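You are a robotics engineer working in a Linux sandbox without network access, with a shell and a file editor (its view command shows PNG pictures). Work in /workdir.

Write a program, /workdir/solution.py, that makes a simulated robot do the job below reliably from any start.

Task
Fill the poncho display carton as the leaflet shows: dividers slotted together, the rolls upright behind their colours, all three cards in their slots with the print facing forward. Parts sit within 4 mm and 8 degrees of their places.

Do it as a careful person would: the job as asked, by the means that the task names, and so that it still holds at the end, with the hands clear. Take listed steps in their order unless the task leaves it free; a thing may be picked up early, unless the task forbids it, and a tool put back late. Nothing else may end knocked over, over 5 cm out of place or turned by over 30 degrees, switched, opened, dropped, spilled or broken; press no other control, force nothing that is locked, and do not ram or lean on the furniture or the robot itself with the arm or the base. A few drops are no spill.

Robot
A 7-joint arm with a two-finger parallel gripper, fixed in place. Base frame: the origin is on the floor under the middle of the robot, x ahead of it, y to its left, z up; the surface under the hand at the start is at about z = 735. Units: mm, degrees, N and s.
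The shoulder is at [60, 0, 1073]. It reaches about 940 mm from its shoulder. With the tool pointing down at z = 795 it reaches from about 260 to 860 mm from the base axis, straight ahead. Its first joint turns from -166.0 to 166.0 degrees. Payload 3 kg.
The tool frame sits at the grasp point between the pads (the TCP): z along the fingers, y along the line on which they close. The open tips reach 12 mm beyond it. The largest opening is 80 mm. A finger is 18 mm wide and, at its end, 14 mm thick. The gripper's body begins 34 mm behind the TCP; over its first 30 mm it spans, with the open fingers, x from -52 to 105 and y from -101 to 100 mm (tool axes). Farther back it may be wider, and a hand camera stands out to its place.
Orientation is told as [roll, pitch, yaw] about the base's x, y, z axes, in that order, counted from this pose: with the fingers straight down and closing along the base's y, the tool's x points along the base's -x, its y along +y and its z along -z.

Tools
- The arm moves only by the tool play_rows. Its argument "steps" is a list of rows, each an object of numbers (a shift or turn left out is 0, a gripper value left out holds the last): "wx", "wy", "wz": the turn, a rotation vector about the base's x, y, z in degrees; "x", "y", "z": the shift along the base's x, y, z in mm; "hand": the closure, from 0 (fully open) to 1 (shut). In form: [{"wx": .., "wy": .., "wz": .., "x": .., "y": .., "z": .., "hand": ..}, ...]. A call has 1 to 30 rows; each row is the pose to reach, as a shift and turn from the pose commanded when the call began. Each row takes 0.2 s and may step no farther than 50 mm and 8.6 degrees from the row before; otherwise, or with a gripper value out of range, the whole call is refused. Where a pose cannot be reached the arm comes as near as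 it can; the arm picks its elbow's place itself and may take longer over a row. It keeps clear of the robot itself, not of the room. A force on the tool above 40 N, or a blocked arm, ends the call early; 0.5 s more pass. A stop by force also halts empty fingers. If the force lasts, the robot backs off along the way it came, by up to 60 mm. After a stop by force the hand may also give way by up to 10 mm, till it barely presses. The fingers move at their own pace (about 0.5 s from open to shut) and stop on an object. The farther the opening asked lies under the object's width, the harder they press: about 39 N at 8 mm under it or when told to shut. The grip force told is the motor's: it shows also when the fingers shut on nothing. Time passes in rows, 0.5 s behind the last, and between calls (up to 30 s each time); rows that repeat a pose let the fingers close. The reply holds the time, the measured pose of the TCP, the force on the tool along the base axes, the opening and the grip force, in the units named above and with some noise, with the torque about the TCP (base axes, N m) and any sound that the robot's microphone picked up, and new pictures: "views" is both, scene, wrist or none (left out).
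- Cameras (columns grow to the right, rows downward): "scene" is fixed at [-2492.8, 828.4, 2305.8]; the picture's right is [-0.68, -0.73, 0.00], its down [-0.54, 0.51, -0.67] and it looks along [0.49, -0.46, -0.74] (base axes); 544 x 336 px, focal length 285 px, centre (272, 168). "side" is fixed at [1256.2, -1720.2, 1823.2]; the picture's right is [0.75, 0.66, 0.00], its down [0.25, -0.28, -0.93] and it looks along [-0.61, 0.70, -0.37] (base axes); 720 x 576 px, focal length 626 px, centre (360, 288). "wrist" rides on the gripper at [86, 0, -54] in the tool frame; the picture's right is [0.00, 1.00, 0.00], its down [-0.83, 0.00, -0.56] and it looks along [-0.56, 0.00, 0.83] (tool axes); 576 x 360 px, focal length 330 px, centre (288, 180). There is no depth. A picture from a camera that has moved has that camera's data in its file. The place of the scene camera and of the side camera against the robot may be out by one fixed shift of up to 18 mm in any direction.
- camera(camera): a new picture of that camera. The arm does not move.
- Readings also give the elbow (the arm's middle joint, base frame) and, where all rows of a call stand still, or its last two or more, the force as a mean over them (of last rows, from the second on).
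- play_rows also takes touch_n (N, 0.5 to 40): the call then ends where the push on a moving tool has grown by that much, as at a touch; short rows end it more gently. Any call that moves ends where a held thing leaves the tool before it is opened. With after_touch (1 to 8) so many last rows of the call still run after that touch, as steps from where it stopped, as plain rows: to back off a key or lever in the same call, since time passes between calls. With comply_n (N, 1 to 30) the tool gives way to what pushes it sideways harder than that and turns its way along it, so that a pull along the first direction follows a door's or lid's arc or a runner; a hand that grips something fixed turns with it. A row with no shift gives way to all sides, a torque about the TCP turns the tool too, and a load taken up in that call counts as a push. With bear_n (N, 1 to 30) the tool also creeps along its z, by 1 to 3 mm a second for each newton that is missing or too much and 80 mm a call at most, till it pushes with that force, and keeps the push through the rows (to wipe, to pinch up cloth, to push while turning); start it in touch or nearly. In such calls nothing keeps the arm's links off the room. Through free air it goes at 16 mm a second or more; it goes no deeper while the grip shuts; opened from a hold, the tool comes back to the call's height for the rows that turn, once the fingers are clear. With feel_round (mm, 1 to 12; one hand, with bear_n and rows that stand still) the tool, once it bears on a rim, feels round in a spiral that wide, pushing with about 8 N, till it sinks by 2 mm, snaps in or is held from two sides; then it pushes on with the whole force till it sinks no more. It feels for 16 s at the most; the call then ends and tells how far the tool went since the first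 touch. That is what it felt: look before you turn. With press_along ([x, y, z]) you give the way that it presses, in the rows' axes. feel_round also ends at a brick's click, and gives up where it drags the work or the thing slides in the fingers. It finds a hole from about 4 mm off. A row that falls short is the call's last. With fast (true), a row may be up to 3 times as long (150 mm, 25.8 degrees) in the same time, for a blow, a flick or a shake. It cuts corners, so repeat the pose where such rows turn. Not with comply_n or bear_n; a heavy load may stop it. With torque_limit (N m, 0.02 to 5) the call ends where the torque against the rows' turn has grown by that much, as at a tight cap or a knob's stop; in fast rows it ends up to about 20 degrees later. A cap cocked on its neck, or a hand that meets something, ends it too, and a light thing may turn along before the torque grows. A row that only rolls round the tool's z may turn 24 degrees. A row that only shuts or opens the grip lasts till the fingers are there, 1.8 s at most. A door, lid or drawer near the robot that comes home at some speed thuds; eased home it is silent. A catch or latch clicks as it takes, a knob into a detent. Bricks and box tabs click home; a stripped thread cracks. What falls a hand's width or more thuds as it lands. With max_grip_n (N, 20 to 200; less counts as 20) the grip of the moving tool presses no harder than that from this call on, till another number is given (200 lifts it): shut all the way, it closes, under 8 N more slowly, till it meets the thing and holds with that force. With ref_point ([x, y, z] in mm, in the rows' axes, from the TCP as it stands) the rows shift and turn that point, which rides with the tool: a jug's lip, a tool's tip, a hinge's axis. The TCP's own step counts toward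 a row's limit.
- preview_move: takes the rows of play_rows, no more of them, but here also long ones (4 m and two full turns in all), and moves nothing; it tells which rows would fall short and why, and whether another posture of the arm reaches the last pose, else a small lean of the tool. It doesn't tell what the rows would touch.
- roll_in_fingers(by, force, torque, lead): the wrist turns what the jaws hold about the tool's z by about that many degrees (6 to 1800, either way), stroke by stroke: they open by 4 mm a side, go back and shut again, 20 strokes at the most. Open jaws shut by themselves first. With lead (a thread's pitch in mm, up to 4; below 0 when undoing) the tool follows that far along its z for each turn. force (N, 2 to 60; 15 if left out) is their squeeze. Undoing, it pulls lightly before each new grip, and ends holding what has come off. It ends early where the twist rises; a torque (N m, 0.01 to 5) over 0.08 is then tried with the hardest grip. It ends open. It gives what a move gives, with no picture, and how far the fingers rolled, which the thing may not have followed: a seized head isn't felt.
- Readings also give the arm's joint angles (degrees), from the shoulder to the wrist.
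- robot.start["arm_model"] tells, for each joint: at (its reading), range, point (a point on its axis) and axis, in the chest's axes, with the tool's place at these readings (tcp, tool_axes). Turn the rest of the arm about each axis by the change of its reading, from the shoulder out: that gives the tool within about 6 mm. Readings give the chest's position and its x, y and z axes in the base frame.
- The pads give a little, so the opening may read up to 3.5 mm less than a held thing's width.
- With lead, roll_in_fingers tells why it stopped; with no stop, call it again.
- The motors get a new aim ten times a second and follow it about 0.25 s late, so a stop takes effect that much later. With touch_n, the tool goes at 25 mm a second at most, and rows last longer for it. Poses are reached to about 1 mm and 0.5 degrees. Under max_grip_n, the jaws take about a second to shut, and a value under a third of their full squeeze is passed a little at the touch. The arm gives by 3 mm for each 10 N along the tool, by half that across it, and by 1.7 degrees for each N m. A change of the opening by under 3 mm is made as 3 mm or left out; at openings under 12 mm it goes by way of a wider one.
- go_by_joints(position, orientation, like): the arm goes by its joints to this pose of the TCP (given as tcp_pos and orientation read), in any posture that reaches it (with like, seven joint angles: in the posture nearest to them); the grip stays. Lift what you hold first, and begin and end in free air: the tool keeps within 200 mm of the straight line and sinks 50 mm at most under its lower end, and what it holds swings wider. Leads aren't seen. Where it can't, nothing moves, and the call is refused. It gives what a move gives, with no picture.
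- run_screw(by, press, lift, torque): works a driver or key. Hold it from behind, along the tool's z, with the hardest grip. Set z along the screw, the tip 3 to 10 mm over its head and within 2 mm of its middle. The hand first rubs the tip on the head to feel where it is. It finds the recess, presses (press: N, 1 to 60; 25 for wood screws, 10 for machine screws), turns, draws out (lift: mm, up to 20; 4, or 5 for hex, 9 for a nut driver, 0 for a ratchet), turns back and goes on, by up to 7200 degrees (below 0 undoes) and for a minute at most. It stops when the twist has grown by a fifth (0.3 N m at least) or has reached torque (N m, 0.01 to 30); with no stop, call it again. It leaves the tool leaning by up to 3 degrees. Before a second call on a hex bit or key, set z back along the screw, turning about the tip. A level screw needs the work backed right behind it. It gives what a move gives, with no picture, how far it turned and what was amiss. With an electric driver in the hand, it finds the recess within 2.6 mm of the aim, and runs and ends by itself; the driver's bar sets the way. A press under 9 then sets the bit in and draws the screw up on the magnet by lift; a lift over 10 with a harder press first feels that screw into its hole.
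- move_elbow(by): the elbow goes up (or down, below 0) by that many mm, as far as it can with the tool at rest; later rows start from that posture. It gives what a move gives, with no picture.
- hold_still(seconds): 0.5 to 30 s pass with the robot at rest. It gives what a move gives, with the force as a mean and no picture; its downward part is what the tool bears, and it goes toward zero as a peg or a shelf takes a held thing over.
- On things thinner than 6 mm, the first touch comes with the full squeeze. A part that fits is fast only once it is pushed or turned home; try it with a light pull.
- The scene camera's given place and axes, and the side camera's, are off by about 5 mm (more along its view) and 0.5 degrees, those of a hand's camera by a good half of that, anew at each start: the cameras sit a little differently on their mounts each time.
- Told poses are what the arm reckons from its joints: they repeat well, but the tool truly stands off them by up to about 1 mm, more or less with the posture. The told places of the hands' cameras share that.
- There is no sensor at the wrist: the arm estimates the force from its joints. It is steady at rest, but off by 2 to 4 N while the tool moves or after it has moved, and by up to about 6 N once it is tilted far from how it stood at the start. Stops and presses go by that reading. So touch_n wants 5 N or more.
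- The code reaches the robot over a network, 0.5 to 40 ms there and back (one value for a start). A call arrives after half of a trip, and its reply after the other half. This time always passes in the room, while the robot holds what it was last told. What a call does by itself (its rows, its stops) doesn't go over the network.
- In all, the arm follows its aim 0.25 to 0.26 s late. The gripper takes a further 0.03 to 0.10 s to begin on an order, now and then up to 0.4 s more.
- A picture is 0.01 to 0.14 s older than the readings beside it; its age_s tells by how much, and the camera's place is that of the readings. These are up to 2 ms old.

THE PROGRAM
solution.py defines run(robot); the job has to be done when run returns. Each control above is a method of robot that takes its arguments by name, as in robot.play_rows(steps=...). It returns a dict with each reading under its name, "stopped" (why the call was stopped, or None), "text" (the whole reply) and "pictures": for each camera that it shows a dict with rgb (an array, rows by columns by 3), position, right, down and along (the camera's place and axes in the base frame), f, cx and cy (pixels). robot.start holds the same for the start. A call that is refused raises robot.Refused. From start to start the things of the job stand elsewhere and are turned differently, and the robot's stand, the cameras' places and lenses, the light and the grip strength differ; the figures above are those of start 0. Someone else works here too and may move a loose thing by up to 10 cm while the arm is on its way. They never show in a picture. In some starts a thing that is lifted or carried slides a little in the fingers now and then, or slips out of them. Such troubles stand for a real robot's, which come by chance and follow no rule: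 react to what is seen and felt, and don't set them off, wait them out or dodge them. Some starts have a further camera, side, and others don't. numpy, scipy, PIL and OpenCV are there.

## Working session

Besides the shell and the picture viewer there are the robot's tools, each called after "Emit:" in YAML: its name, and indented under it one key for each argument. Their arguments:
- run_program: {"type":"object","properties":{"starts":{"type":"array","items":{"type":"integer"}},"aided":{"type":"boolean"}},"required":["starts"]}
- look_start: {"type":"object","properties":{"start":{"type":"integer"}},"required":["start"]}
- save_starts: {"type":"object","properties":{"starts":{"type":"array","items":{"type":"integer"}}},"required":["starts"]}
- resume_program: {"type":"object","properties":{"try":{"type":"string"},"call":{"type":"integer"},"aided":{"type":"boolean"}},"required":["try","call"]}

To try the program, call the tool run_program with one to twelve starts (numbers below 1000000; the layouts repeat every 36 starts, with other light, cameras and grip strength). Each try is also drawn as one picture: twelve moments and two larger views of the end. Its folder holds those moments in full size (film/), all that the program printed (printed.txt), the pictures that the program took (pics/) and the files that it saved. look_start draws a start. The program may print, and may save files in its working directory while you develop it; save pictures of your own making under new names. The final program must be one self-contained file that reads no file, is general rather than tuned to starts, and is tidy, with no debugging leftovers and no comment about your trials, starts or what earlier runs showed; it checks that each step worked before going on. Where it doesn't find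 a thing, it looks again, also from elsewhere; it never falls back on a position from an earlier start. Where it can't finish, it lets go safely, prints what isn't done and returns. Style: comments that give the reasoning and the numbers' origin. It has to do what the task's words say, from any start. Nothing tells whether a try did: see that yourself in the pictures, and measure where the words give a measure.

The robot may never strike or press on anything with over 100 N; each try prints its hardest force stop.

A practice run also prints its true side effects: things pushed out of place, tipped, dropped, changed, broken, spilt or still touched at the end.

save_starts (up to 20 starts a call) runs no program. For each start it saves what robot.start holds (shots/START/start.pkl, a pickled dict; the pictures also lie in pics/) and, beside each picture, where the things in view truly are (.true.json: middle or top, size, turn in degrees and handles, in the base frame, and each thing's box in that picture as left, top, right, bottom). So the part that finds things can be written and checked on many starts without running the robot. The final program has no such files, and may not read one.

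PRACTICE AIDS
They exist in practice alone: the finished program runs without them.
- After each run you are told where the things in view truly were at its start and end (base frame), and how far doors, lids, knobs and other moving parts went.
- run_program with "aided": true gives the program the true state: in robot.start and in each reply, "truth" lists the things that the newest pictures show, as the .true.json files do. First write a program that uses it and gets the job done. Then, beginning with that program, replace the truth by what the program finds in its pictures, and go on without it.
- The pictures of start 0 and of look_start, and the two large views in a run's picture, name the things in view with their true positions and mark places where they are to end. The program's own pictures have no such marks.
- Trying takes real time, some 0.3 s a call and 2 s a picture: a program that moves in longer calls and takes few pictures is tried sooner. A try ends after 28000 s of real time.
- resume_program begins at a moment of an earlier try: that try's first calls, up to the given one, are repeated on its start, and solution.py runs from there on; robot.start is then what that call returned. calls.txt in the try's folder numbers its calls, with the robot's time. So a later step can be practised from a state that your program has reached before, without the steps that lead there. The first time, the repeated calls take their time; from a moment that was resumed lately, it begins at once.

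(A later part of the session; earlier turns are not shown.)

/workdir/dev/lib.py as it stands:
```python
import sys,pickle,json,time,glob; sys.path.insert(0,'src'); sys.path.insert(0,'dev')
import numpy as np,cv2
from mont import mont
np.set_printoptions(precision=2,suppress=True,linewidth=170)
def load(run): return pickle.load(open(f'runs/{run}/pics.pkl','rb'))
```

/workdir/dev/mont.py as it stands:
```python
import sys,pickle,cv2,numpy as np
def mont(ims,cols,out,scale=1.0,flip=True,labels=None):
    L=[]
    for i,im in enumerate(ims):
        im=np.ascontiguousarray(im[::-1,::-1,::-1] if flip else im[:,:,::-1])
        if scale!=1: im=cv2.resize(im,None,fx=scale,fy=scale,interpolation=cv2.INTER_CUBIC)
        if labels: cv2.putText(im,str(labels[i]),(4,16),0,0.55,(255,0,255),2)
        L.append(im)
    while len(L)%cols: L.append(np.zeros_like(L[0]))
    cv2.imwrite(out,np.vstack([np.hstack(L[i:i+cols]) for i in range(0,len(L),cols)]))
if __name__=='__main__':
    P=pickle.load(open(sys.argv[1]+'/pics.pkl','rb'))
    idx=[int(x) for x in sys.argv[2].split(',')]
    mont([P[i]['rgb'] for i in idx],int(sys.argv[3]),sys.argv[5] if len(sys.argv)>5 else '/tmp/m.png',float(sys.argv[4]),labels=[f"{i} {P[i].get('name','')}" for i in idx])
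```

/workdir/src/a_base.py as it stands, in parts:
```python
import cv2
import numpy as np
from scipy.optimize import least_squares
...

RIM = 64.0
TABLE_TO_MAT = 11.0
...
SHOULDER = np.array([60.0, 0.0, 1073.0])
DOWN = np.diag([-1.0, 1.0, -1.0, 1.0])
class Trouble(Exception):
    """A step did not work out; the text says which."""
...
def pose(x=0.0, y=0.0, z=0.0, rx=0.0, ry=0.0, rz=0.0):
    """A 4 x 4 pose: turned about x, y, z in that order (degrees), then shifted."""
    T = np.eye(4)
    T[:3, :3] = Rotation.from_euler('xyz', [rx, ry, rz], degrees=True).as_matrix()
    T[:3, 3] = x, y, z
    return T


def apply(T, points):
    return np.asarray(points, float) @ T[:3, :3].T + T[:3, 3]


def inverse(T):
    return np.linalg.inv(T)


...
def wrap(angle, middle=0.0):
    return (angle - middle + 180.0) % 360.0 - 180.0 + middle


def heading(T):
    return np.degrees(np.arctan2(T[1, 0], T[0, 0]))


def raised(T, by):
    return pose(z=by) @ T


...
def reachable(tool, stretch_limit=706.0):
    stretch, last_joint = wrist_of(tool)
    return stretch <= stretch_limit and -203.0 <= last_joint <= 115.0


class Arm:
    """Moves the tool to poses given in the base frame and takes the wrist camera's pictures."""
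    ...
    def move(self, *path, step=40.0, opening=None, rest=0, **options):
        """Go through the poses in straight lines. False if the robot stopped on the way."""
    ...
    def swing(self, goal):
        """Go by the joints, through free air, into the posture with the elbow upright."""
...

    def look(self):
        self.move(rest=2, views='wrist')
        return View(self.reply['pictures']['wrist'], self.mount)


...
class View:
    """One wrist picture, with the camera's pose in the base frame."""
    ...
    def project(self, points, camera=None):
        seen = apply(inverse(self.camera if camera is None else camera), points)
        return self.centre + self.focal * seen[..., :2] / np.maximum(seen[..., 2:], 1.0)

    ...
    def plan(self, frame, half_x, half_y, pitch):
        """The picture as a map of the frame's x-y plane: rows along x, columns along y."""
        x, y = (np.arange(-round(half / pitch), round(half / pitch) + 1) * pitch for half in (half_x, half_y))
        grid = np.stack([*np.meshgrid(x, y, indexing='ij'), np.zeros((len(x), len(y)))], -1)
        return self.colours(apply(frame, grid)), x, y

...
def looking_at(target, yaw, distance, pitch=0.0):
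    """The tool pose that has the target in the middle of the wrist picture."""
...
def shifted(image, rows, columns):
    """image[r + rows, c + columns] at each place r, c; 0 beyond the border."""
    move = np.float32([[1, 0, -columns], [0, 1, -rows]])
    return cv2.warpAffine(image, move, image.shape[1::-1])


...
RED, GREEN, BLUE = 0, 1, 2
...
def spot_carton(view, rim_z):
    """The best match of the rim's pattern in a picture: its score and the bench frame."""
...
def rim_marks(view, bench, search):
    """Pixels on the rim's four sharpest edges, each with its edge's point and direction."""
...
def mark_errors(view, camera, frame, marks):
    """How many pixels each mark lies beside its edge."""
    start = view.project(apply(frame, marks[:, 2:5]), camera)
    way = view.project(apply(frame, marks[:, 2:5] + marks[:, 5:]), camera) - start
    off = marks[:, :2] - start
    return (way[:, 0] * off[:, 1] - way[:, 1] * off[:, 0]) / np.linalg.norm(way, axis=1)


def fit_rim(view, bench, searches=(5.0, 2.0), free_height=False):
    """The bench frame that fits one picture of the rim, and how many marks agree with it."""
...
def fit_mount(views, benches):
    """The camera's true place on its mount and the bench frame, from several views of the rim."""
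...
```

View /tmp/m.png

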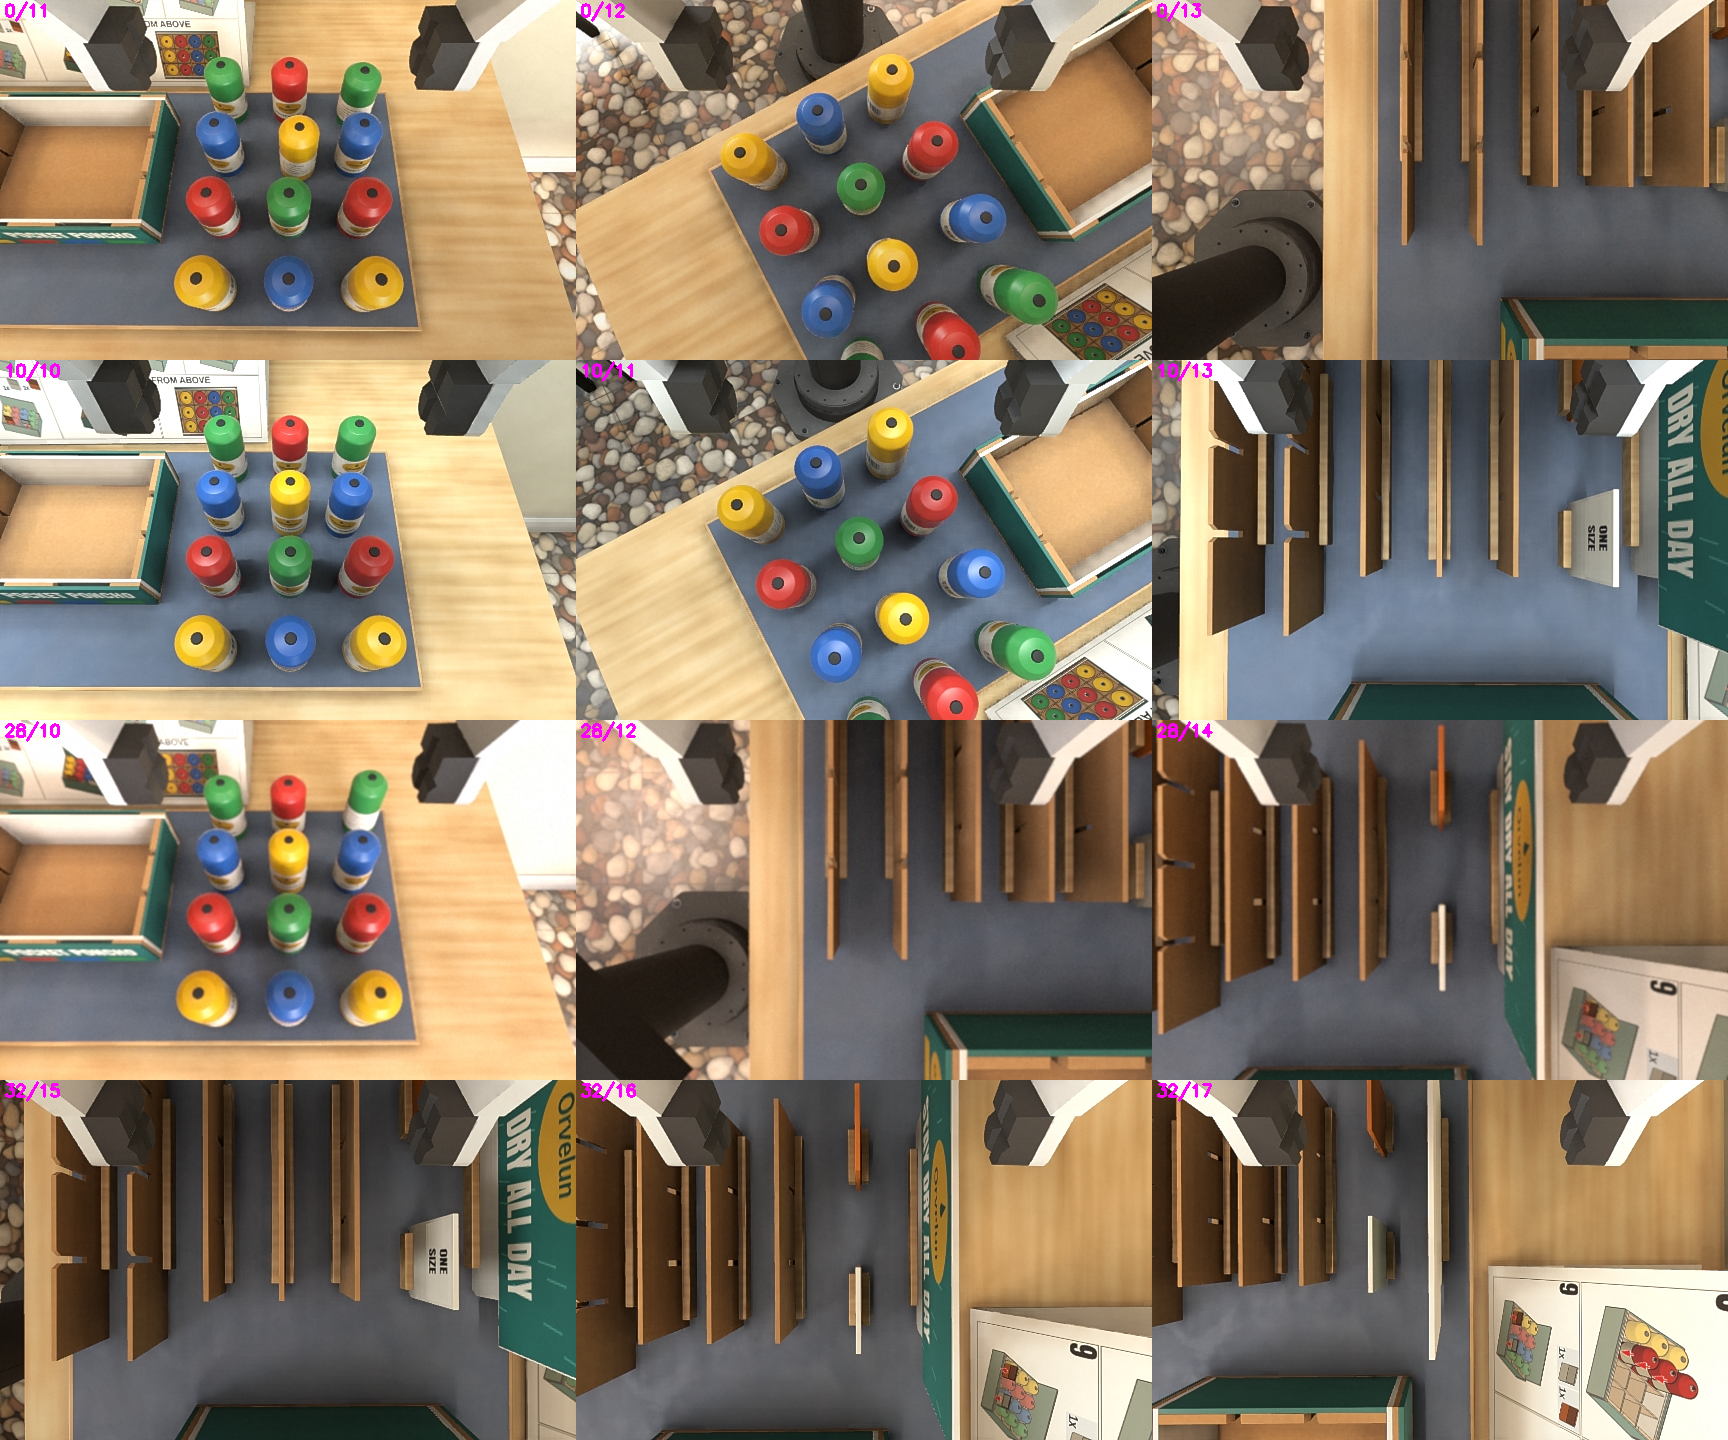

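```bash
cd /workdir; cat > /tmp/t.py <<'E'
import sys; sys.path.insert(0,'dev')
from lib import *
from a_base import *
for s in (0,10,19,28,32,12):
    P=load(f'009_start{s}'); B=[p for p in P if p['name']=='bench'][0]; b=B['bench']
    V=[View(p,B['mount']) for p in P if p['name']=='cal']; M=[rim_marks(v,b,1.5) for v in V]
    def err(p):
        o=[]
        for v,m in zip(V,M):
            m=m.copy(); w=m[:,6]!=0; m[w,2]+=np.sign(m[w,2])*p[10]; m[~w,3]+=np.sign(m[~w,3])*p[11]; v.focal=329.6*(1+p[12]/1000)
            o.append(mark_errors(v,v.told@B['mount']@pose(*p[:6]),b@pose(*p[6:9],rz=p[9]),m))
        return np.concatenate(o)
    for free in (12,13):
        f=least_squares(lambda p:err(np.r_[p,np.zeros(13-free)]),np.zeros(free),loss='cauchy',f_scale=.4); print(s,f.x,'rim z %.2f'%(b[2,3]+64+f.x[8]),np.median(abs(f.fun)))
E
python3 /tmp/t.py
```

```text
0 [-1.22  2.63  1.44  0.11  0.08 -0.37 -0.05 -0.01 -0.19  0.29  0.05  0.16] rim z 808.85 0.12515425601835284
0 [-1.2   2.45  1.36  0.08  0.08 -0.38 -0.06 -0.01 -0.24  0.3  -0.07 -0.01  2.01] rim z 808.79 0.12147384652662627
10 [ 0.04 -2.08  2.69 -0.14 -0.11 -0.57 -0.07  0.01  0.07  0.26  0.53  0.6 ] rim z 809.74 0.16354348633651372
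10 [-0.21 -2.11  2.63 -0.16 -0.05 -0.54 -0.08  0.03  0.22  0.23  0.98  1.16 -6.2 ] rim z 809.89 0.16154722678444824
19 [-0.99 -2.16 -1.03 -0.23  0.1  -0.29  0.01  0.02 -0.03  0.04 -0.1  -0.07] rim z 808.46 0.14472931372141812
19 [-1.08 -2.39 -1.68 -0.28  0.11 -0.25  0.04  0.02 -0.12 -0.   -0.66 -0.83  9.85] rim z 808.37 0.13168959592292873
28 [ 0.76 -0.68 -2.31  0.12 -0.08 -0.16 -0.02  0.04 -0.43  0.31  0.47  0.57] rim z 808.57 0.17724536637890276
28 [ 0.75 -1.09 -2.56  0.03 -0.08 -0.23 -0.01  0.04 -0.53  0.39 -0.24 -0.37 10.2 ] rim z 808.48 0.1586686119310637
32 [-1.46  1.    0.32  0.14 -0.14  0.29  0.01 -0.07 -0.01 -0.1   0.57  0.77] rim z 808.63 0.12142517507394605
32 [-0.96  0.99  0.53  0.14 -0.23  0.27  0.01 -0.04 -0.23 -0.06 -0.63 -0.81 14.82] rim z 808.42 0.1261523902306929
12 [ 1.52 -1.91 -0.09  0.02 -0.39  0.79  0.04  0.04  0.06 -0.51  0.7   0.97] rim z 808.65 0.10594076683674139
12 [ 1.55 -1.85 -0.05  0.03 -0.4   0.82  0.03  0.04  0.11 -0.54  0.8   1.11 -1.65] rim z 808.70 0.10798474209688842
```

```bash
cd /workdir && python3 - <<'E'
s=open('src/a_base.py').read()
s=s.replace("RIM = 64.0","RIM = 63.0").replace("import cv2\n","from collections import namedtuple\n\nimport cv2\n")
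s=s.replace('''    def look(self):''','''    def set_jaws(self, opening, squeeze=200):
        """Open or shut at rest; such a row lasts until the fingers are there."""
        self.move(rest=1, opening=opening, max_grip_n=squeeze)

    def look(self):''')
open('src/a_base.py','w').write(s)
E
cat > src/b_find.py <<'E'


# ---------------------------------------------------------------- rolls

ROLL_RADIUS, ROLL_HEIGHT, CAP_HEIGHT = 23.0, 100.0, 97.8
HUES = {'yellow': 44.0, 'red': 358.0, 'blue': 216.0, 'green': 132.0}
Roll = namedtuple('Roll', 'colour place')


def colour_name(rgb):
    hue = cv2.cvtColor(np.float32([[rgb]]), cv2.COLOR_RGB2HSV)[0, 0, 0]
    name = min(HUES, key=lambda name: abs(wrap(hue - HUES[name])))
    return name if abs(wrap(hue - HUES[name])) < 25 else None


def find_rolls(view, ground, half_x, half_y):
    """The rolls that stand upright on the ground frame's x-y plane, told by their black caps."""
    frame = ground @ pose(z=CAP_HEIGHT)
    colours, x, y = view.plan(frame, half_x + 14, half_y + 14, 1.0)
    bright = np.nan_to_num(colours.max(2))
    chroma = cv2.blur(np.nan_to_num(np.ptp(colours, axis=2)), (2, 2))
    angles = np.radians(np.arange(0, 360, 30))
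    circle = np.c_[np.cos(angles), np.sin(angles)]
    ring = np.sort([shifted(chroma, *(10.0 * way)) for way in circle], axis=0)[1]
    cap = np.max([shifted(chroma, *(3.0 * way)) for way in circle[::2]], axis=0)
    cap_light = cv2.blur(bright, (5, 5))
    ring_light = np.min([shifted(bright, *(10.0 * way)) for way in circle], axis=0)
    score = cv2.blur((ring - 2 * cap) * (cap_light < 0.75 * ring_light), (3, 3))
    rolls = []
    while score.max() > 12:
        row, column = np.unravel_index(score.argmax(), score.shape)
        cv2.circle(score, (int(column), int(row)), 30, 0, -1)
        middle = np.array([x[row], y[column], 0.0])
        spokes = np.c_[circle, np.zeros(len(circle))]
        names = [colour_name(rgb) for rgb in np.nan_to_num(view.colours(apply(frame, middle + 11.0 * spokes)))]
        colour = max(HUES, key=names.count)
        if names.count(colour) < 10:
            continue
        radii = np.arange(2.5, 9.5, 0.1)
        for _ in range(2):
            level = np.nan_to_num(view.colours(apply(frame, middle + spokes[:, None] * radii[:, None])).max(2))
            half = (level[:, :5].mean(1) + level[:, -5:].mean(1)) / 2
            edge = radii[0] + 0.1 * (level < half[:, None]).sum(1)
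            middle = middle + 2 * (edge[:, None] * spokes).mean(0)
        if 4.5 < edge.mean() < 7.5:
            rolls.append(Roll(colour, apply(ground, middle)))
    return rolls


# ---------------------------------------------------------------- dividers and cards

THICKNESS = 3.0


def top_edge_profile(view, top, length, reach):
    """For each shift across a sheet, how much it looks like its lit top edge there."""
    colours, x, _ = view.plan(top, reach + 4, length / 2, 0.5)
    level = np.log(colours + 10)
    near, strip, far = (level[k:len(x) - 16 + k] for k in (3, 8, 13))
    above_face = np.clip((strip - near)[..., RED], -0.4, 0.4)
    against_ground = np.clip(np.abs(strip - far).max(2), 0, 0.4)
    return x[8:-8], np.nan_to_num(above_face + 0.5 * against_ground).mean(1)


def find_ends(view, top, length, reach):
    """The shift along a sheet at which both its ends show, and the weaker end's contrast."""
    face = top @ pose(-THICKNESS / 2, 0, -9, ry=90)
    colours, _, y = view.plan(face, 9, length / 2 + reach + 2, 0.25)
    level = np.log(colours + 10)
    step = np.nan_to_num(np.clip(np.abs(level[:, 8:] - level[:, :-8]).max(2), 0, 1.0)).mean(0)
    step = cv2.GaussianBlur(step[None], (0, 1), 2.0)[0]
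    shifts = np.arange(-reach, reach, 0.1)
    right, left = (np.interp(shifts + end, y[4:-4], step) for end in (-length / 2, length / 2))
    best = np.argmax(np.sqrt(left * right))
    return shifts[best], min(left[best], right[best])
E
cat > /tmp/t.py <<'E'
import sys; sys.path.insert(0,'dev')
from lib import *
exec(open('src/a_base.py').read()+open('src/b_find.py').read())
for s in (0,10,19,28,32,12):
    P=load(f'009_start{s}'); B=[p for p in P if p['name']=='bench'][0]; b=B['bench']@pose(z=1)
    T={}
    for c in ('wrist','scene','side'):
        try:
            for x in json.load(open(f'shots/{s}/pics/000_{c}.true.json'))['things']: T[x['name'],tuple(x['centre'])]=x
        except FileNotFoundError: pass
    R=[x for x in T.values() if 'roll' in x['name']]
    for p in P:
        if p['name']!='rolls': continue
        t=time.time(); L=find_rolls(View(p,p['mount']),b@pose(0,-250),280,260); t=time.time()-t
        E=[]
        for r in L:
            x=min(R,key=lambda x:np.hypot(*(r.place[:2]-x['centre'][:2]))); d=(r.place[:2]-x['centre'][:2])@b[:2,:2]
            if np.hypot(*d)<8 and r.colour in x['name']: E.append(d)
            else: print('   other',r.colour,apply(inverse(b),r.place))
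        print(s,len(L),len(E),np.mean(E,0),np.std(E,0),'%.2f'%t)
E
python3 /tmp/t.py
```

```text
   other green [ 101.45 -190.19    0.  ]
0 11 10 [-1.5  -0.13] [0.36 0.31] 0.17
   other green [ 102.35 -190.03    0.  ]
0 10 9 [-0.89 -0.13] [0.29 0.31] 0.16
   other green [ 102.27 -190.35    0.  ]
10 12 11 [1.12 0.05] [0.15 0.16] 0.13
   other green [ 102.75 -190.16    0.  ]
10 10 9 [ 1.71 -0.1 ] [0.28 0.25] 0.14
   other green [ 102.47 -189.39    0.  ]
19 11 10 [-0.68  0.41] [0.18 0.29] 0.13
   other green [ 102.01 -190.18    0.  ]
19 11 10 [-0.46  0.06] [0.31 0.26] 0.14
28 5 5 [-0.94  0.13] [0.27 0.47] 0.12
   other green [ 102.68 -190.18    0.  ]
28 10 9 [-1.13 -0.06] [0.45 0.4 ] 0.14
32 10 10 [ 0.52 -0.12] [0.21 0.32] 0.14
   other green [ 103.71 -190.35    0.  ]
32 10 9 [ 0.77 -0.02] [0.27 0.29] 0.14
12 10 10 [-0.77 -0.12] [0.37 0.46] 0.12
   other green [ 103.71 -190.45    0.  ]
12 11 10 [-0.65  0.09] [0.44 0.46] 0.14
```

```bash
cd /workdir; cat > /tmp/t.py <<'E'
import sys; sys.path.insert(0,'dev')
from lib import *
exec(open('src/a_base.py').read()+open('src/b_find.py').read())
out=[]
for s in (0,28):
    P=load(f'009_start{s}'); B=[p for p in P if p['name']=='bench'][0]; b=B['bench']@pose(z=1)
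    p=[p for p in P if p['name']=='rolls'][0]; v=View(p,p['mount'])
    c,x,y=v.plan(b@pose(-20,-272,97.8),170,125,.4); out.append(np.nan_to_num(c)[::-1,::-1,::-1])
P=load('009_start19'); B=[p for p in P if p['name']=='bench'][0]; b=B['bench']@pose(z=1)
p=P[-1]; v=View(p,p['mount']); L=find_rolls(v,b@pose(0,-250),280,260); print([(r.colour,apply(inverse(b),r.place)) for r in L])
r=[r for r in L if r.colour=='blue'][0]
im=cv2.resize(p['rgb'][:,:,::-1],None,fx=5,fy=5,interpolation=cv2.INTER_CUBIC)
a=np.linspace(0,6.28,40)
for rad,z in ((5.6,100),(13,96),(23,86),(23,0),(23,50),(23,12)):
    for q in v.project(r.place+np.c_[rad*np.cos(a),rad*np.sin(a),0*a+z]): cv2.circle(im,tuple(((q+.5)*5).astype(int)),1,(255,0,255),-1)
c=((v.project(r.place+[0,0,60])+.5)*5).astype(int); x0=max(0,c[0]-310); y0=max(0,c[1]-425)
out.append(im[y0:y0+851,x0:x0+620][::-1,::-1])
cv2.imwrite('/tmp/m.png',np.hstack(out))
E
python3 /tmp/t.py
```

```text
[('blue', array([  21.24, -190.01,    0.  ]))][ WARN:0@0.532] global loadsave.cpp:1063 imwrite_ Unsupported depth image for selected encoder is fallbacked to CV_8U.
```

View /tmp/m.png

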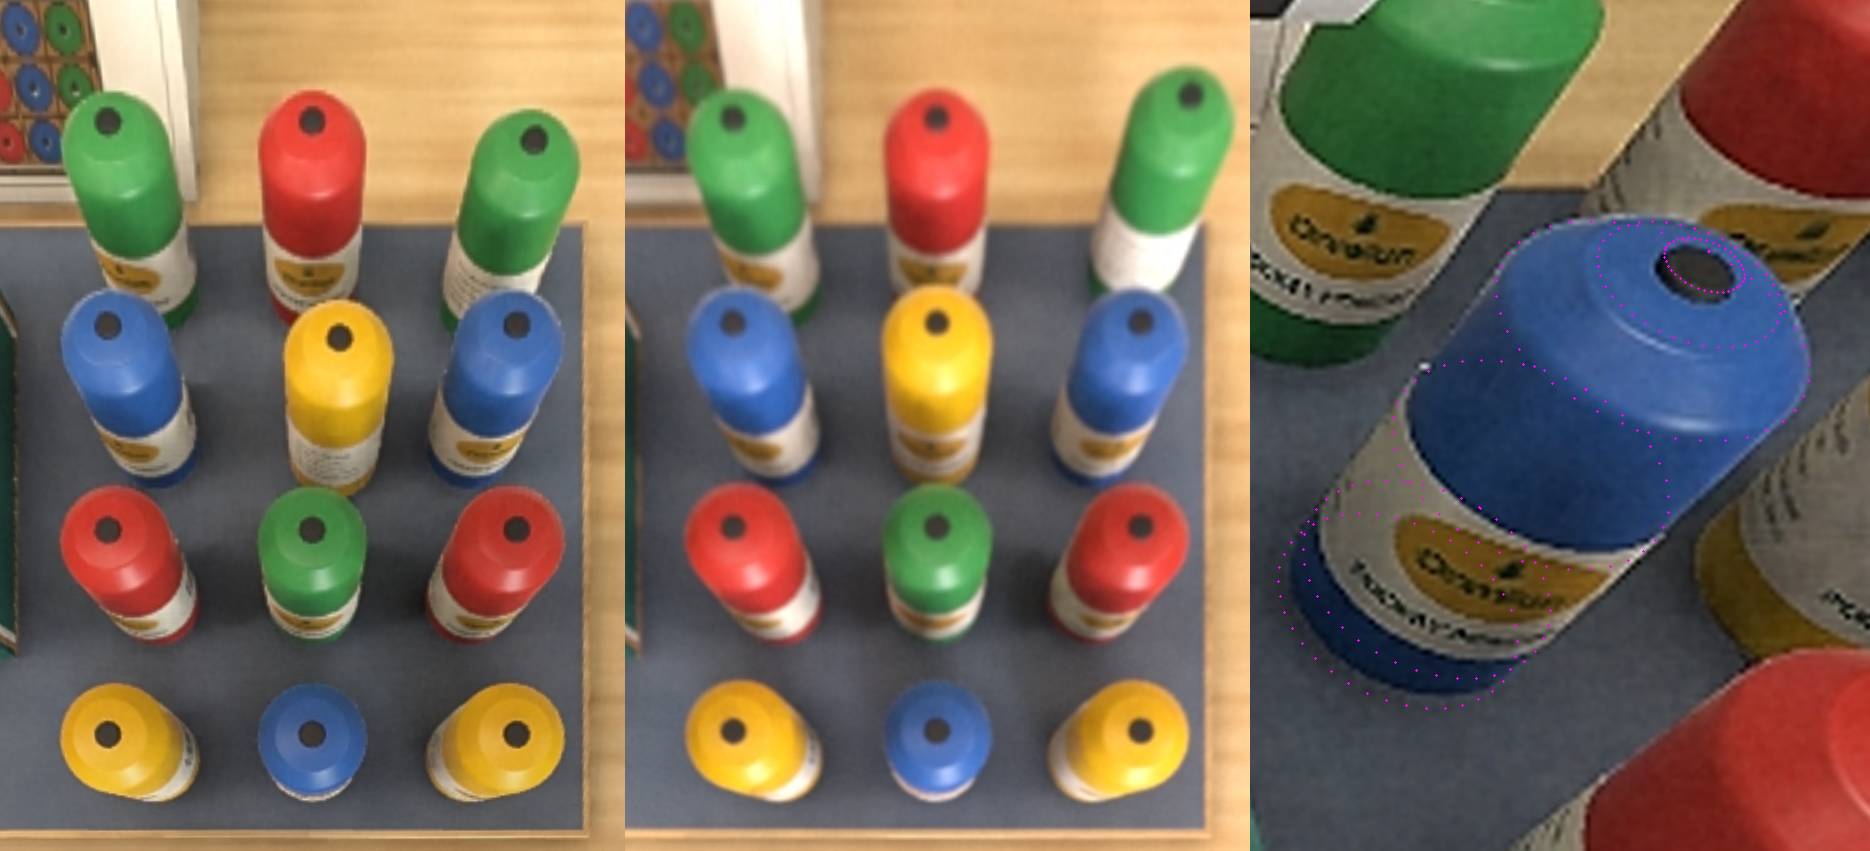

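```bash
cd /workdir; python3 - <<'E'
s=open('src/b_find.py').read()
a=s.index("    bright = np.nan_to_num(colours.max(2))"); b=s.index("    rolls = []")
s=s[:a]+'''    chroma = np.nan_to_num(np.ptp(colours, axis=2))
    angles = np.radians(np.arange(0, 360, 30))
    circle = np.c_[np.cos(angles), np.sin(angles)]
    ring = np.sort([shifted(chroma, *(10.0 * way)) for way in circle], axis=0)[2]
    score = cv2.blur((ring - cv2.blur(chroma, (5, 5))) / (ring + 30), (3, 3))
'''+s[b:]
s=s.replace("while score.max() > 12:","while score.max() > 0.3:")
s=s.replace("        if 4.5 < edge.mean() < 7.5:\n","        dark = level[:, 0].mean() < 0.7 * np.median(level[:, -1])\n        if DBG: print(colour,middle,edge.mean(),edge.std(),level[:, 0].mean() /np.median(level[:, -1]),sc)\n        if dark and 4.2 < edge.mean() < 7.5 and edge.std() < 1.0:\n")
s=s.replace("        cv2.circle(score, (int(column), int(row)), 30, 0, -1)","        sc=score.max();cv2.circle(score, (int(column), int(row)), 15, 0, -1)")
s=s.replace("radii = np.arange(2.5, 9.5, 0.1)","radii = np.arange(1.5, 10.5, 0.1)")
open('src/b_find.py','w').write(s)
E
cat > /tmp/t.py <<'E'
import sys; sys.path.insert(0,'dev')
from lib import *
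exec(open('src/a_base.py').read()+open('src/b_find.py').read())
for s in (0,10,19,28,32,12):
    P=load(f'009_start{s}'); B=[p for p in P if p['name']=='bench'][0]; b=B['bench']@pose(z=1)
    T={}
    for c in ('wrist','scene','side'):
        try:
            for x in json.load(open(f'shots/{s}/pics/000_{c}.true.json'))['things']: T[x['name'],tuple(x['centre'])]=x
        except FileNotFoundError: pass
    R=[x for x in T.values() if 'roll' in x['name']]
    for i,p in enumerate([p for p in P if p['name']=='rolls']):
        DBG=(s==28 and i==0)
        t=time.time(); L=find_rolls(View(p,p['mount']),b@pose(0,-250),280,260); t=time.time()-t
        E=[]
        for r in L:
            x=min(R,key=lambda x:np.hypot(*(r.place[:2]-x['centre'][:2]))); d=(r.place[:2]-x['centre'][:2])@b[:2,:2]
            if np.hypot(*d)<8 and r.colour in x['name']: E.append(d)
            elif np.hypot(*(apply(inverse(b),r.place)[:2]-[103,-190]))>4: print('   other',r.colour,apply(inverse(b),r.place))
        print(s,len(L),len(E),np.mean(E,0),np.std(E,0),'%.2f'%t)
E
python3 /tmp/t.py
```

```text
0 11 10 [-1.5  -0.13] [0.36 0.32] 0.12
0 11 10 [-1.07 -0.03] [0.6  0.41] 0.10
10 12 11 [1.12 0.05] [0.16 0.16] 0.09
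10 11 10 [ 1.64 -0.04] [0.33 0.29] 0.10
19 11 10 [-0.69  0.43] [0.18 0.27] 0.09
19 11 10 [-0.48  0.06] [0.3  0.26] 0.10
yellow [-142.29   59.64    0.  ] 4.991666666666666 0.06400954789890484 0.26522532 0.7815532
yellow [-142.24 -103.35    0.  ] 4.983333333333333 0.05527707983925647 0.27882496 0.7627773
red [-60.88  59.63   0.  ] 4.925 0.059511903571190204 0.30910882 0.72198135
yellow [ 21.08 -21.84   0.  ] 4.708333333333334 0.09537935951883034 0.28481996 0.7192777
red [ -60.71 -103.47    0.  ] 4.9750000000000005 0.07216878364870297 0.29610428 0.70683324
blue [20.89 59.75  0.  ] 5.075 0.10897247358851693 0.3831816 0.68749493
blue [  21.11 -103.42    0.  ] 5.066666666666667 0.07453559924999287 0.3628455 0.6590812
blue [-142.27  -21.8     0.  ] 5.250000000000001 0.0763762615825976 0.39533597 0.6512488
red [102.64 -21.82   0.  ] 4.874999999999999 0.12332207155790584 0.3408901 0.64373714
green [-60.78 -21.91   0.  ] 5.216666666666668 0.06871842709362805 0.4347733 0.56669897
green [102.67  59.76   0.  ] 5.058333333333334 0.16051133570215181 0.39596277 0.5465493
yellow [-144.01 -125.51    0.  ] 5.5 2.1571586249817916 0.5477302 0.42859
yellow [-112.87 -262.93    0.  ] 6.591666666666668 1.7599518617154153 1.1808314 0.3570589
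red [-81.61  50.42   0.  ] 4.566666666666666 1.3560563737871993 1.0827845 0.34882453
yellow [ -1.54 -23.57   0.  ] 4.125 1.6422164899914993 1.0045216 0.31282645
yellow [-155.35   49.87    0.  ] 4.283333333333333 1.7676883838002169 0.99663097 0.31250268
28 11 10 [-1.23  0.03] [0.38 0.4 ] 0.09
28 11 10 [-1.04 -0.07] [0.48 0.38] 0.10
32 11 10 [ 0.53 -0.12] [0.21 0.32] 0.09
32 11 10 [ 0.68 -0.05] [0.38 0.29] 0.10
12 12 11 [-0.82 -0.15] [0.39 0.45] 0.09
12 11 10 [-0.65  0.09] [0.43 0.46] 0.10
```

```bash
cd /workdir; cat > /tmp/t2.py <<'E'
import sys; sys.path.insert(0,'dev')
from lib import *
exec(open('src/a_base.py').read()+open('src/b_find.py').read())
DBG=0
for s in (0,19,32):
    P=load(f'009_start{s}'); B=[p for p in P if p['name']=='bench'][0]; b=B['bench']@pose(z=1)
    p=[p for p in P if p['name']=='rolls'][0]; v=View(p,p['mount'])
    print([tuple(apply(inverse(b),r.place)[:2].round().astype(int).tolist()) for r in find_rolls(v,b@pose(0,-250),280,260)])
    a=np.radians(np.arange(0,360,30))
    if s==32:
        c=v.colours(apply(b,np.c_[103.5+11*np.cos(a),-354+11*np.sin(a),0*a+97.8])); print(c,cv2.cvtColor(c[None],cv2.COLOR_RGB2HSV)[0,:,0])
E
python3 /tmp/t2.py
```

```text
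[(-144, -354), (-144, -190), (15, -283), (-62, -190), (-62, -354), (102, -272), (20, -190), (20, -354), (-143, -272), (101, -190), (-62, -272)]
[(20, -271), (-143, -190), (-143, -353), (-62, -190), (102, -271), (-62, -353), (20, -189), (20, -353), (-143, -271), (102, -189), (-62, -271)]
[(-142, -191), (-142, -354), (-60, -354), (22, -272), (-60, -190), (104, -272), (22, -190), (22, -354), (-142, -272), (104, -190), (-60, -272)]
[[ 96.36 137.2   67.51]
 [ 96.   141.25  70.25]
 [ 88.3  150.45  74.3 ]
 [ 90.19 162.    80.  ]
 [ 90.09 168.09  82.62]
 [ 96.44 178.72  90.05]
 [ 94.81 180.91  89.91]
 [ 94.78 180.17  89.15]
 [ 97.97 177.72  88.88]
 [103.44 173.61  88.09]
 [105.11 158.52  80.8 ]
 [107.3  145.13  72.29]] [ 95.16  98.24 108.97 112.55 114.76 115.68 116.77 116.28 113.86 109.23 101.23  91.16]
```

```bash
cd /workdir; python3 - <<'E'
s=open('src/b_find.py').read()
s=s.replace("HUES = {'yellow': 44.0, 'red': 358.0, 'blue': 216.0, 'green': 132.0}","HUES = {'yellow': (47, 17), 'red': (357, 20), 'blue': (220, 30), 'green': (125, 45)}")
s=s.replace("""    name = min(HUES, key=lambda name: abs(wrap(hue - HUES[name])))
    return name if abs(wrap(hue - HUES[name])) < 25 else None""","""    return next((name for name, (middle, spread) in HUES.items() if abs(wrap(hue - middle)) < spread), None)""")
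s=s.replace("middle + 11.0 * spokes","middle + 10.0 * spokes").replace("sc=score.max();","")
s=s.replace("        if DBG: print(colour,middle,edge.mean(),edge.std(),level[:, 0].mean() /np.median(level[:, -1]),sc)\n","")
open('src/b_find.py','w').write(s)
E
python3 /tmp/t.py
cat > src/c_job.py <<'E'


# ---------------------------------------------------------------- the job

Sheet = namedtuple('Sheet', 'name length height foot stand seat')
LONG = [Sheet('long divider', 221, 56, 221, pose(43 * k), pose(u, 0, 4)) for k, u in enumerate((26.5, -26.5))]
SHORT = [Sheet('short divider', 154, 56, 154, pose(86 + 43 * k), pose(0, v, 4, rz=-90))
         for k, v in enumerate((53, 0, -53))]
CARDS = [Sheet('header card', 220, 122, 154, pose(268), pose(84, 0, 31)),
         Sheet('ONE SIZE card', 52, 66, 46, pose(224, -55), pose(-84, -55, 31)),
         Sheet('NEW card', 52, 66, 46, pose(224, 55), pose(-84, 55, 31))]
COLUMNS = {'yellow': 79.5, 'red': 26.5, 'blue': -26.5, 'green': -79.5}
ROWS = (53.0, 0.0, -53.0)
ROLL_GRIP = 81.0
TRAVEL = 230.0


class Job:
    def __init__(self, robot):
        self.arm = Arm(robot)
        self.bench = None
        self.rack = None
        self.rolls = []

    def at_travel_height(self, tool):
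        return raised(tool, max(0.0, self.bench[2, 3] + TRAVEL - tool[2, 3]))

    def go(self, tool):
        """Up, across and down to a pose in free air."""
        arm = self.arm
        if arm.aim[2, 3] < self.bench[2, 3] + TRAVEL - 25:
            arm.move(self.at_travel_height(arm.aim))
        high = self.at_travel_height(tool)
        if not (arm.swing(high) and (high[2, 3] - tool[2, 3] < 1 or arm.move(tool))):
            raise Trouble(arm.stopped)

    def look_at(self, point, yaw, distance, pitch=0.0):
        self.go(looking_at(apply(self.bench, point), heading(self.bench) + yaw, distance, pitch))
        return self.arm.look()

    def find_carton(self):
        arm, rim_z = self.arm, 735.0 + TABLE_TO_MAT + RIM
        azimuth = np.degrees(np.arctan2(arm.tool[1, 3], arm.tool[0, 3]))
        view = View(arm.robot.start['pictures']['wrist'], arm.mount)
        for turn in (0, 30, -30, 60, -60, None):
            bench, agree = fit_rim(view, spot_carton(view, rim_z)[1], free_height=True)
            if agree >= 50:
                self.bench = bench
                return
            if turn is not None:
                arm.swing(looking_at(apply(pose(rz=azimuth + turn), [610, 0, rim_z]), azimuth + turn, 460, 10))
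                view = arm.look()
        raise Trouble('the carton was not found')

    def calibrate(self):
        views, benches = [], []
        for point, yaw, distance, pitch in (((0, 0), -60, 280, 0), ((0, 90), 0, 300, 0), ((0, -90), 0, 300, 0),
                                            ((-110, 0), 90, 300, 0), ((50, 0), 90, 300, 0), ((0, 0), 90, 270, 30),
                                            ((0, 0), 180, 280, 0), ((0, 0), 180, 260, 20)):
            view = self.look_at((*point, RIM), yaw, distance, pitch)
            bench, agree = fit_rim(view, self.bench, (8.0, 3.0, 1.5), True)
            if agree >= 45:
                views.append(view)
                benches.append(bench)
        self.arm.mount, self.bench, error = fit_mount(views, benches)
        log('cal', len(views), error, self.arm.mount[:3, 3], self.bench[:3, 3], heading(self.bench))

    def track_carton(self, view):
        bench, agree = fit_rim(view, self.bench, (4.0, 1.5))
        e = inverse(self.bench) @ bench
        log('track', agree, e[:2, 3], heading(e))
        if agree >= 25:
            self.bench = bench

    def find_rack(self):
        guess = self.bench @ pose(-155, 275)
        view = self.look_at((-40, 275, 56), 0, 330)
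        x, score = top_edge_profile(view, guess @ pose(86, 0, 56), 110, 130)
        shifts = np.arange(-20, 20, 0.5)
        comb = sum(np.interp(shifts + 43 * k, x, score) for k in range(-2, 3))
        self.rack = guess @ pose(shifts[comb.argmax()])
        log('rack', shifts[comb.argmax()], comb.max())
        for sheet in LONG + SHORT + CARDS:
            self.find_sheet(sheet, view)

    def find_sheet(self, sheet, view=None):
        foot = self.rack @ sheet.stand
        if view is None:
            view = self.look_at(apply(inverse(self.bench) @ foot, (0, 0, sheet.height)), 0, 250 if sheet.length > 100 else 230)
        x, score = top_edge_profile(view, foot @ pose(z=sheet.height), 0.6 * sheet.length, 12)
        lean = x[score.argmax()]
        along, contrast = find_ends(view, foot @ pose(lean, 0, sheet.height), sheet.length, 25)
        log('sheet', sheet.name, lean, score.max(), along, contrast)
        return foot @ pose(0, along)

    def plan_grip(self, sheet, foot):
        """The grip with the least tilt that reaches both the stand and the slot."""
        seat = self.bench @ sheet.seat
        offset = {221: -35.0, 154: 0.0, 220: 0.0, 52: 0.0}[sheet.length]
        leans = (-3.5,) if sheet is SHORT[2] else (0.0, -3.0)
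        for tilt in range(0, 45, 5):
            for side in (90, -90)[tilt > 5:]:
                for lean in leans:
                    shift = offset - min(tilt * 1.5, sheet.length / 2 - 14)
                    grip = pose(0, shift, sheet.height - 4, rx=tilt, rz=0) @ pose(rz=side) @ DOWN
                    leaning = foot @ pose(ry=lean)
                    if all(reachable(raised(T @ grip, up)) for T in (leaning, seat) for up in (0, 110)):
                        log('grip', sheet.name, tilt, side, lean, shift)
                        return grip, leaning
        raise Trouble(f'the {sheet.name} is out of reach')

    def take_sheet(self, sheet):
        arm = self.arm
        grip, foot = self.plan_grip(sheet, self.find_sheet(sheet))
        tool = foot @ grip
        arm.set_jaws(22)
        aside = pose(*(foot[:3, 0] * (-15 if sheet is SHORT[2] else 0)))
        self.go(aside @ tool @ pose(z=-60))
        arm.look()
        above = foot @ pose(z=20) @ grip
        if not arm.move(aside @ above, above, tool, touch_n=8):
            raise Trouble('blocked ' + arm.stopped)
        arm.set_jaws(0, 40)
        arm.look()
        if not 1.0 < arm.opening < 5.0:
            raise Trouble('no grip')
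        grip = inverse(foot) @ arm.tool
        grip = pose(-apply(grip, [0, 0, 0])[0]) @ grip
        arm.move(pose(*(foot[:3, 2] * 16)) @ tool, step=6)
        arm.move(aside @ raised(tool, 40))
        return grip

    def insert_sheet(self, sheet, grip):
        arm = self.arm
        depth = RIM - sheet.seat[2, 3]
        card = sheet in CARDS

        def tool(height, along=0.0, across=0.0, tipped=False):
            corner = pose(0, -sheet.foot / 2)
            tip = np.degrees(np.arctan((5.0 if card else 9.0) / sheet.foot)) * tipped
            return (self.bench @ sheet.seat @ pose(across, along, depth + height)
                    @ corner @ pose(rx=tip) @ inverse(corner) @ grip)

        for across in (0, 0.8, -0.8, 1.6, -1.6) if card else (0, 0):
            if not across:
                if card:
                    self.go(tool(110, across=25 * np.sign(sheet.seat[0, 3])))
                    view = arm.look()
                else:
                    view = self.look_at((0, 0, RIM), 90 + heading(sheet.seat), 300)
                self.track_carton(view)
                arm.move(tool(45), tool(12, 0 if card else 2.5, tipped=True))
                arm.look()
            if card:
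                path = [tool(3, 0, across, True), tool(-4, 0, across, True), tool(-12, 0, across)]
            else:
                path = [tool(-4, 2.5, tipped=True), tool(-4, -1.5, tipped=True), tool(-8, -1.2)]
            if arm.move(*path, step=3, touch_n=7):
                arm.look()
                arm.move(tool(-depth - 8, 0 if card else -0.8, across), step=5, touch_n=9)
                left = apply(inverse(self.bench @ sheet.seat) @ arm.tool @ inverse(grip), [0, 0, 0])
                log('seated', sheet.name, left, arm.reply['contact_force'])
                arm.look()
                return
            log('missed', sheet.name, across)
            arm.move(tool(5, 0, across, True))
            arm.look()
        raise Trouble('no insertion')

    def let_go(self, opening):
        arm = self.arm
        arm.set_jaws(opening)
        arm.move(raised(arm.aim, 25), step=10)

    def fit_sheet(self, sheet):
        self.insert_sheet(sheet, self.take_sheet(sheet))
        self.let_go(14)

    def survey_rolls(self):
        view = self.look_at((-30, -270, 100), 0, 350, 12)
        self.rolls = [roll for roll in find_rolls(view, self.bench @ pose(-20, -250), 260, 260)
                      if not self.in_carton(roll.place)]
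        log('rolls', len(self.rolls))

    def in_carton(self, place):
        u, v, _ = apply(inverse(self.bench), place)
        return abs(u) < 90 and abs(v) < 115

    def roll_grip(self, roll):
        """The tool pose for a roll that leaves the fingers the most room."""
        others = np.array([other.place for other in self.rolls if other is not roll] + [[9e3, 0, 0]])
        best = None
        for yaw in range(-45, 136, 15):
            tool = pose(*roll.place, rz=heading(self.bench) + yaw) @ pose(z=ROLL_GRIP) @ DOWN
            seen = np.abs(apply(inverse(tool), others)[:, :2])
            room = np.linalg.norm(np.maximum(seen - [9, 46], 0), axis=1).min() - ROLL_RADIUS
            merit = min(room, 14) - abs(yaw - 45) / 90
            if reachable(raised(tool, 60)) and reachable(tool) and (best is None or merit > best[0]):
                best = merit, tool
        return best and best[1]

    def take_roll(self, colour):
        arm = self.arm
        for _ in range(4):
            mine = [roll for roll in self.rolls if roll.colour == colour and self.roll_grip(roll) is not None]
            if not mine:
                return False
            roll = min(mine, key=lambda roll: np.linalg.norm(roll.place - SHOULDER))
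            arm.set_jaws(62)
            self.go(raised(self.roll_grip(roll), 85))
            near = [seen for seen in find_rolls(arm.look(), pose(*roll.place), 8, 8) if seen.colour == colour]
            if not near:
                log('roll moved', colour, roll.place)
                self.survey_rolls()
                continue
            log('roll', colour, near[0].place - roll.place)
            tool = pose(*(near[0].place - roll.place)) @ self.roll_grip(roll)
            if arm.move(raised(tool, 36)) and arm.move(tool, touch_n=8):
                arm.set_jaws(0, 25)
                arm.look()
                if 40 < arm.opening < 48:
                    self.rolls = [other for other in self.rolls if other is not roll]
                    return True
            self.let_go(62)
            self.survey_rolls()
        return False

    def fit_roll(self, colour, u):
        arm = self.arm
        if not self.take_roll(colour):
            log('no roll', colour)
            return

        def tool(height):
            return self.bench @ pose(u, COLUMNS[colour], 4 + ROLL_GRIP + height, rz=45) @ DOWN

        self.track_carton(self.look_at((0, 0, RIM), 45, 300))
        arm.move(tool(125), tool(75))
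        arm.look()
        arm.move(tool(-8), touch_n=9, step=6)
        log('placed', colour, apply(inverse(self.bench), arm.tool[:3, 3]), arm.reply['contact_force'])
        self.let_go(54)

    def do(self):
        self.find_carton()
        self.calibrate()
        self.find_rack()
        self.survey_rolls()
        for sheet in LONG + SHORT:
            self.fit_sheet(sheet)
        for colour in COLUMNS:
            for u in ROWS:
                self.fit_roll(colour, u)
        for sheet in CARDS:
            self.fit_sheet(sheet)
        self.arm.set_jaws(80)
        self.look_at((0, 0, RIM), 0, 330)
        self.look_at((0, 0, RIM), 90, 330, 25)


def run(robot):
    Job(robot).do()
E
cat > src/z_dev.py <<'E'


# ======== development wrapper ========
import pickle, sys, traceback
np.set_printoptions(precision=2, suppress=True, linewidth=200)
_LOG, _PICS, _N = [], [], [0]
def _fmt(a): return f'{a:.2f}' if isinstance(a, (float, np.floating)) else str(a)
def log(*a): _LOG.append('## ' + ' '.join(map(_fmt, a)))
class _Spy:
    def __init__(s, robot): s._r = robot; s.start = robot.start; s.Refused = robot.Refused
    def __getattr__(s, name):
        f = getattr(s._r, name)
        def call(**kw):
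            r = f(**kw); _N[0] += 1
            who = '/'.join(fr.name for fr in traceback.extract_stack()[:-1] if fr.name not in ('run', 'do', '<module>', 'move') and fr.filename == __file__)[-60:]
            job = _JOB[0]; p = np.array(r.get('tcp_pos', [0, 0, 0]))
            if job is not None and job.bench is not None: p = apply(inverse(job.bench), p)
            k = {a: b for a, b in kw.items() if a not in ('steps', 'position', 'orientation', 'like', 'views')}
            line = f"{_N[0]} t={r.get('time_s')} {who} {k or ''} p={p} F={r.get('contact_force')} w={r.get('gripper_width')} g={r.get('grip_force')} q3={r.get('joint angles', [0]*7)[2]}"
            if r.get('stopped'): line += ' STOP: ' + r['stopped'][:130]
            for l in r.get('text', '').split('\n'):
                if 'sound' in l.lower() or 'heard' in l.lower(): line += ' | ' + l
            if r.get('pictures', {}).get('wrist') is not None:
                q = r['pictures']['wrist']; line += f' PIC {len(_PICS)}'
                _PICS.append(dict(q, rgb=np.asarray(q['rgb'], np.uint8), name=who.replace('/look', '').split('/')[-1], who=who, call=_N[0], tool=pose(*r['tcp_pos'], *r['orientation']) @ DOWN,
                                  width=r['gripper_width'], mount=job.arm.mount, bench=job.bench, truth=r.get('truth')))
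            _LOG.append(line)
            return r
        return call
_JOB = [None]
_init = Job.__init__
def _init2(self, robot): _init(self, robot); _JOB[0] = self
Job.__init__ = _init2
_run = run
def run(robot):
    try: _run(_Spy(robot))
    except Exception: log(traceback.format_exc()); print(traceback.format_exc()[-300:])
    finally:
        open('log.txt', 'w').write('\n'.join(_LOG) + '\n')
        for p in _PICS: p['rgb'] = cv2.imencode('.png', p['rgb'])[1]
        pickle.dump(_PICS, open('pics.pkl', 'wb'))
E
cat > dev/build.sh <<'E'
#!/bin/bash
cd /workdir; cat src/a_base.py src/b_find.py src/c_job.py $1 src/z_dev.py > solution.py; python3 -m py_compile solution.py
E
chmod +x dev/build.sh; dev/build.sh
cat >> dev/lib.py <<'E'
def load(run):
    P=pickle.load(open(f'runs/{run}/pics.pkl','rb'))
    for p in P:
        if p['rgb'].ndim<3: p['rgb']=cv2.imdecode(p['rgb'],1)
    return P
E
cat > dev/m.py <<'E'
import sys; sys.path.insert(0,'dev')
from lib import *
# usage: m.py cols scale run:i,j,a-b [run:...]
ims=[];lab=[]
for a in sys.argv[3:]:
    run,idx=a.split(':'); P=load(run); I=[]
    for x in idx.split(','):
        I+=list(range(int(x.split('-')[0]),int(x.split('-')[1])+1)) if '-' in x[1:] else [int(x)]
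    for i in I:
        if i<len(P): ims.append(P[i]['rgb']); lab.append(f"{run.split('start')[1]}/{i} {P[i]['name']}")
mont(ims,int(sys.argv[1]),'/tmp/m.png',float(sys.argv[2]),labels=lab)
E
df -h /workdir | tail -1
```

```text
0 12 11 [-1.46 -0.08] [0.37 0.34] 0.11
0 11 10 [-1.07 -0.03] [0.6  0.41] 0.09
10 12 11 [1.12 0.05] [0.16 0.16] 0.09
10 11 10 [ 1.64 -0.04] [0.33 0.29] 0.09
19 12 11 [-0.73  0.51] [0.21 0.37] 0.08
19 11 10 [-0.48  0.06] [0.3  0.26] 0.09
28 12 11 [-1.23  0.03] [0.36 0.38] 0.08
28 11 10 [-1.04 -0.07] [0.48 0.38] 0.09
32 12 11 [ 0.52 -0.17] [0.2  0.33] 0.08
32 11 10 [ 0.68 -0.05] [0.38 0.29] 0.09
12 12 11 [-0.82 -0.15] [0.39 0.45] 0.08
12 11 10 [-0.65  0.09] [0.43 0.46] 0.09
/dev/vda        252G  1.8G   80G   3% /
```

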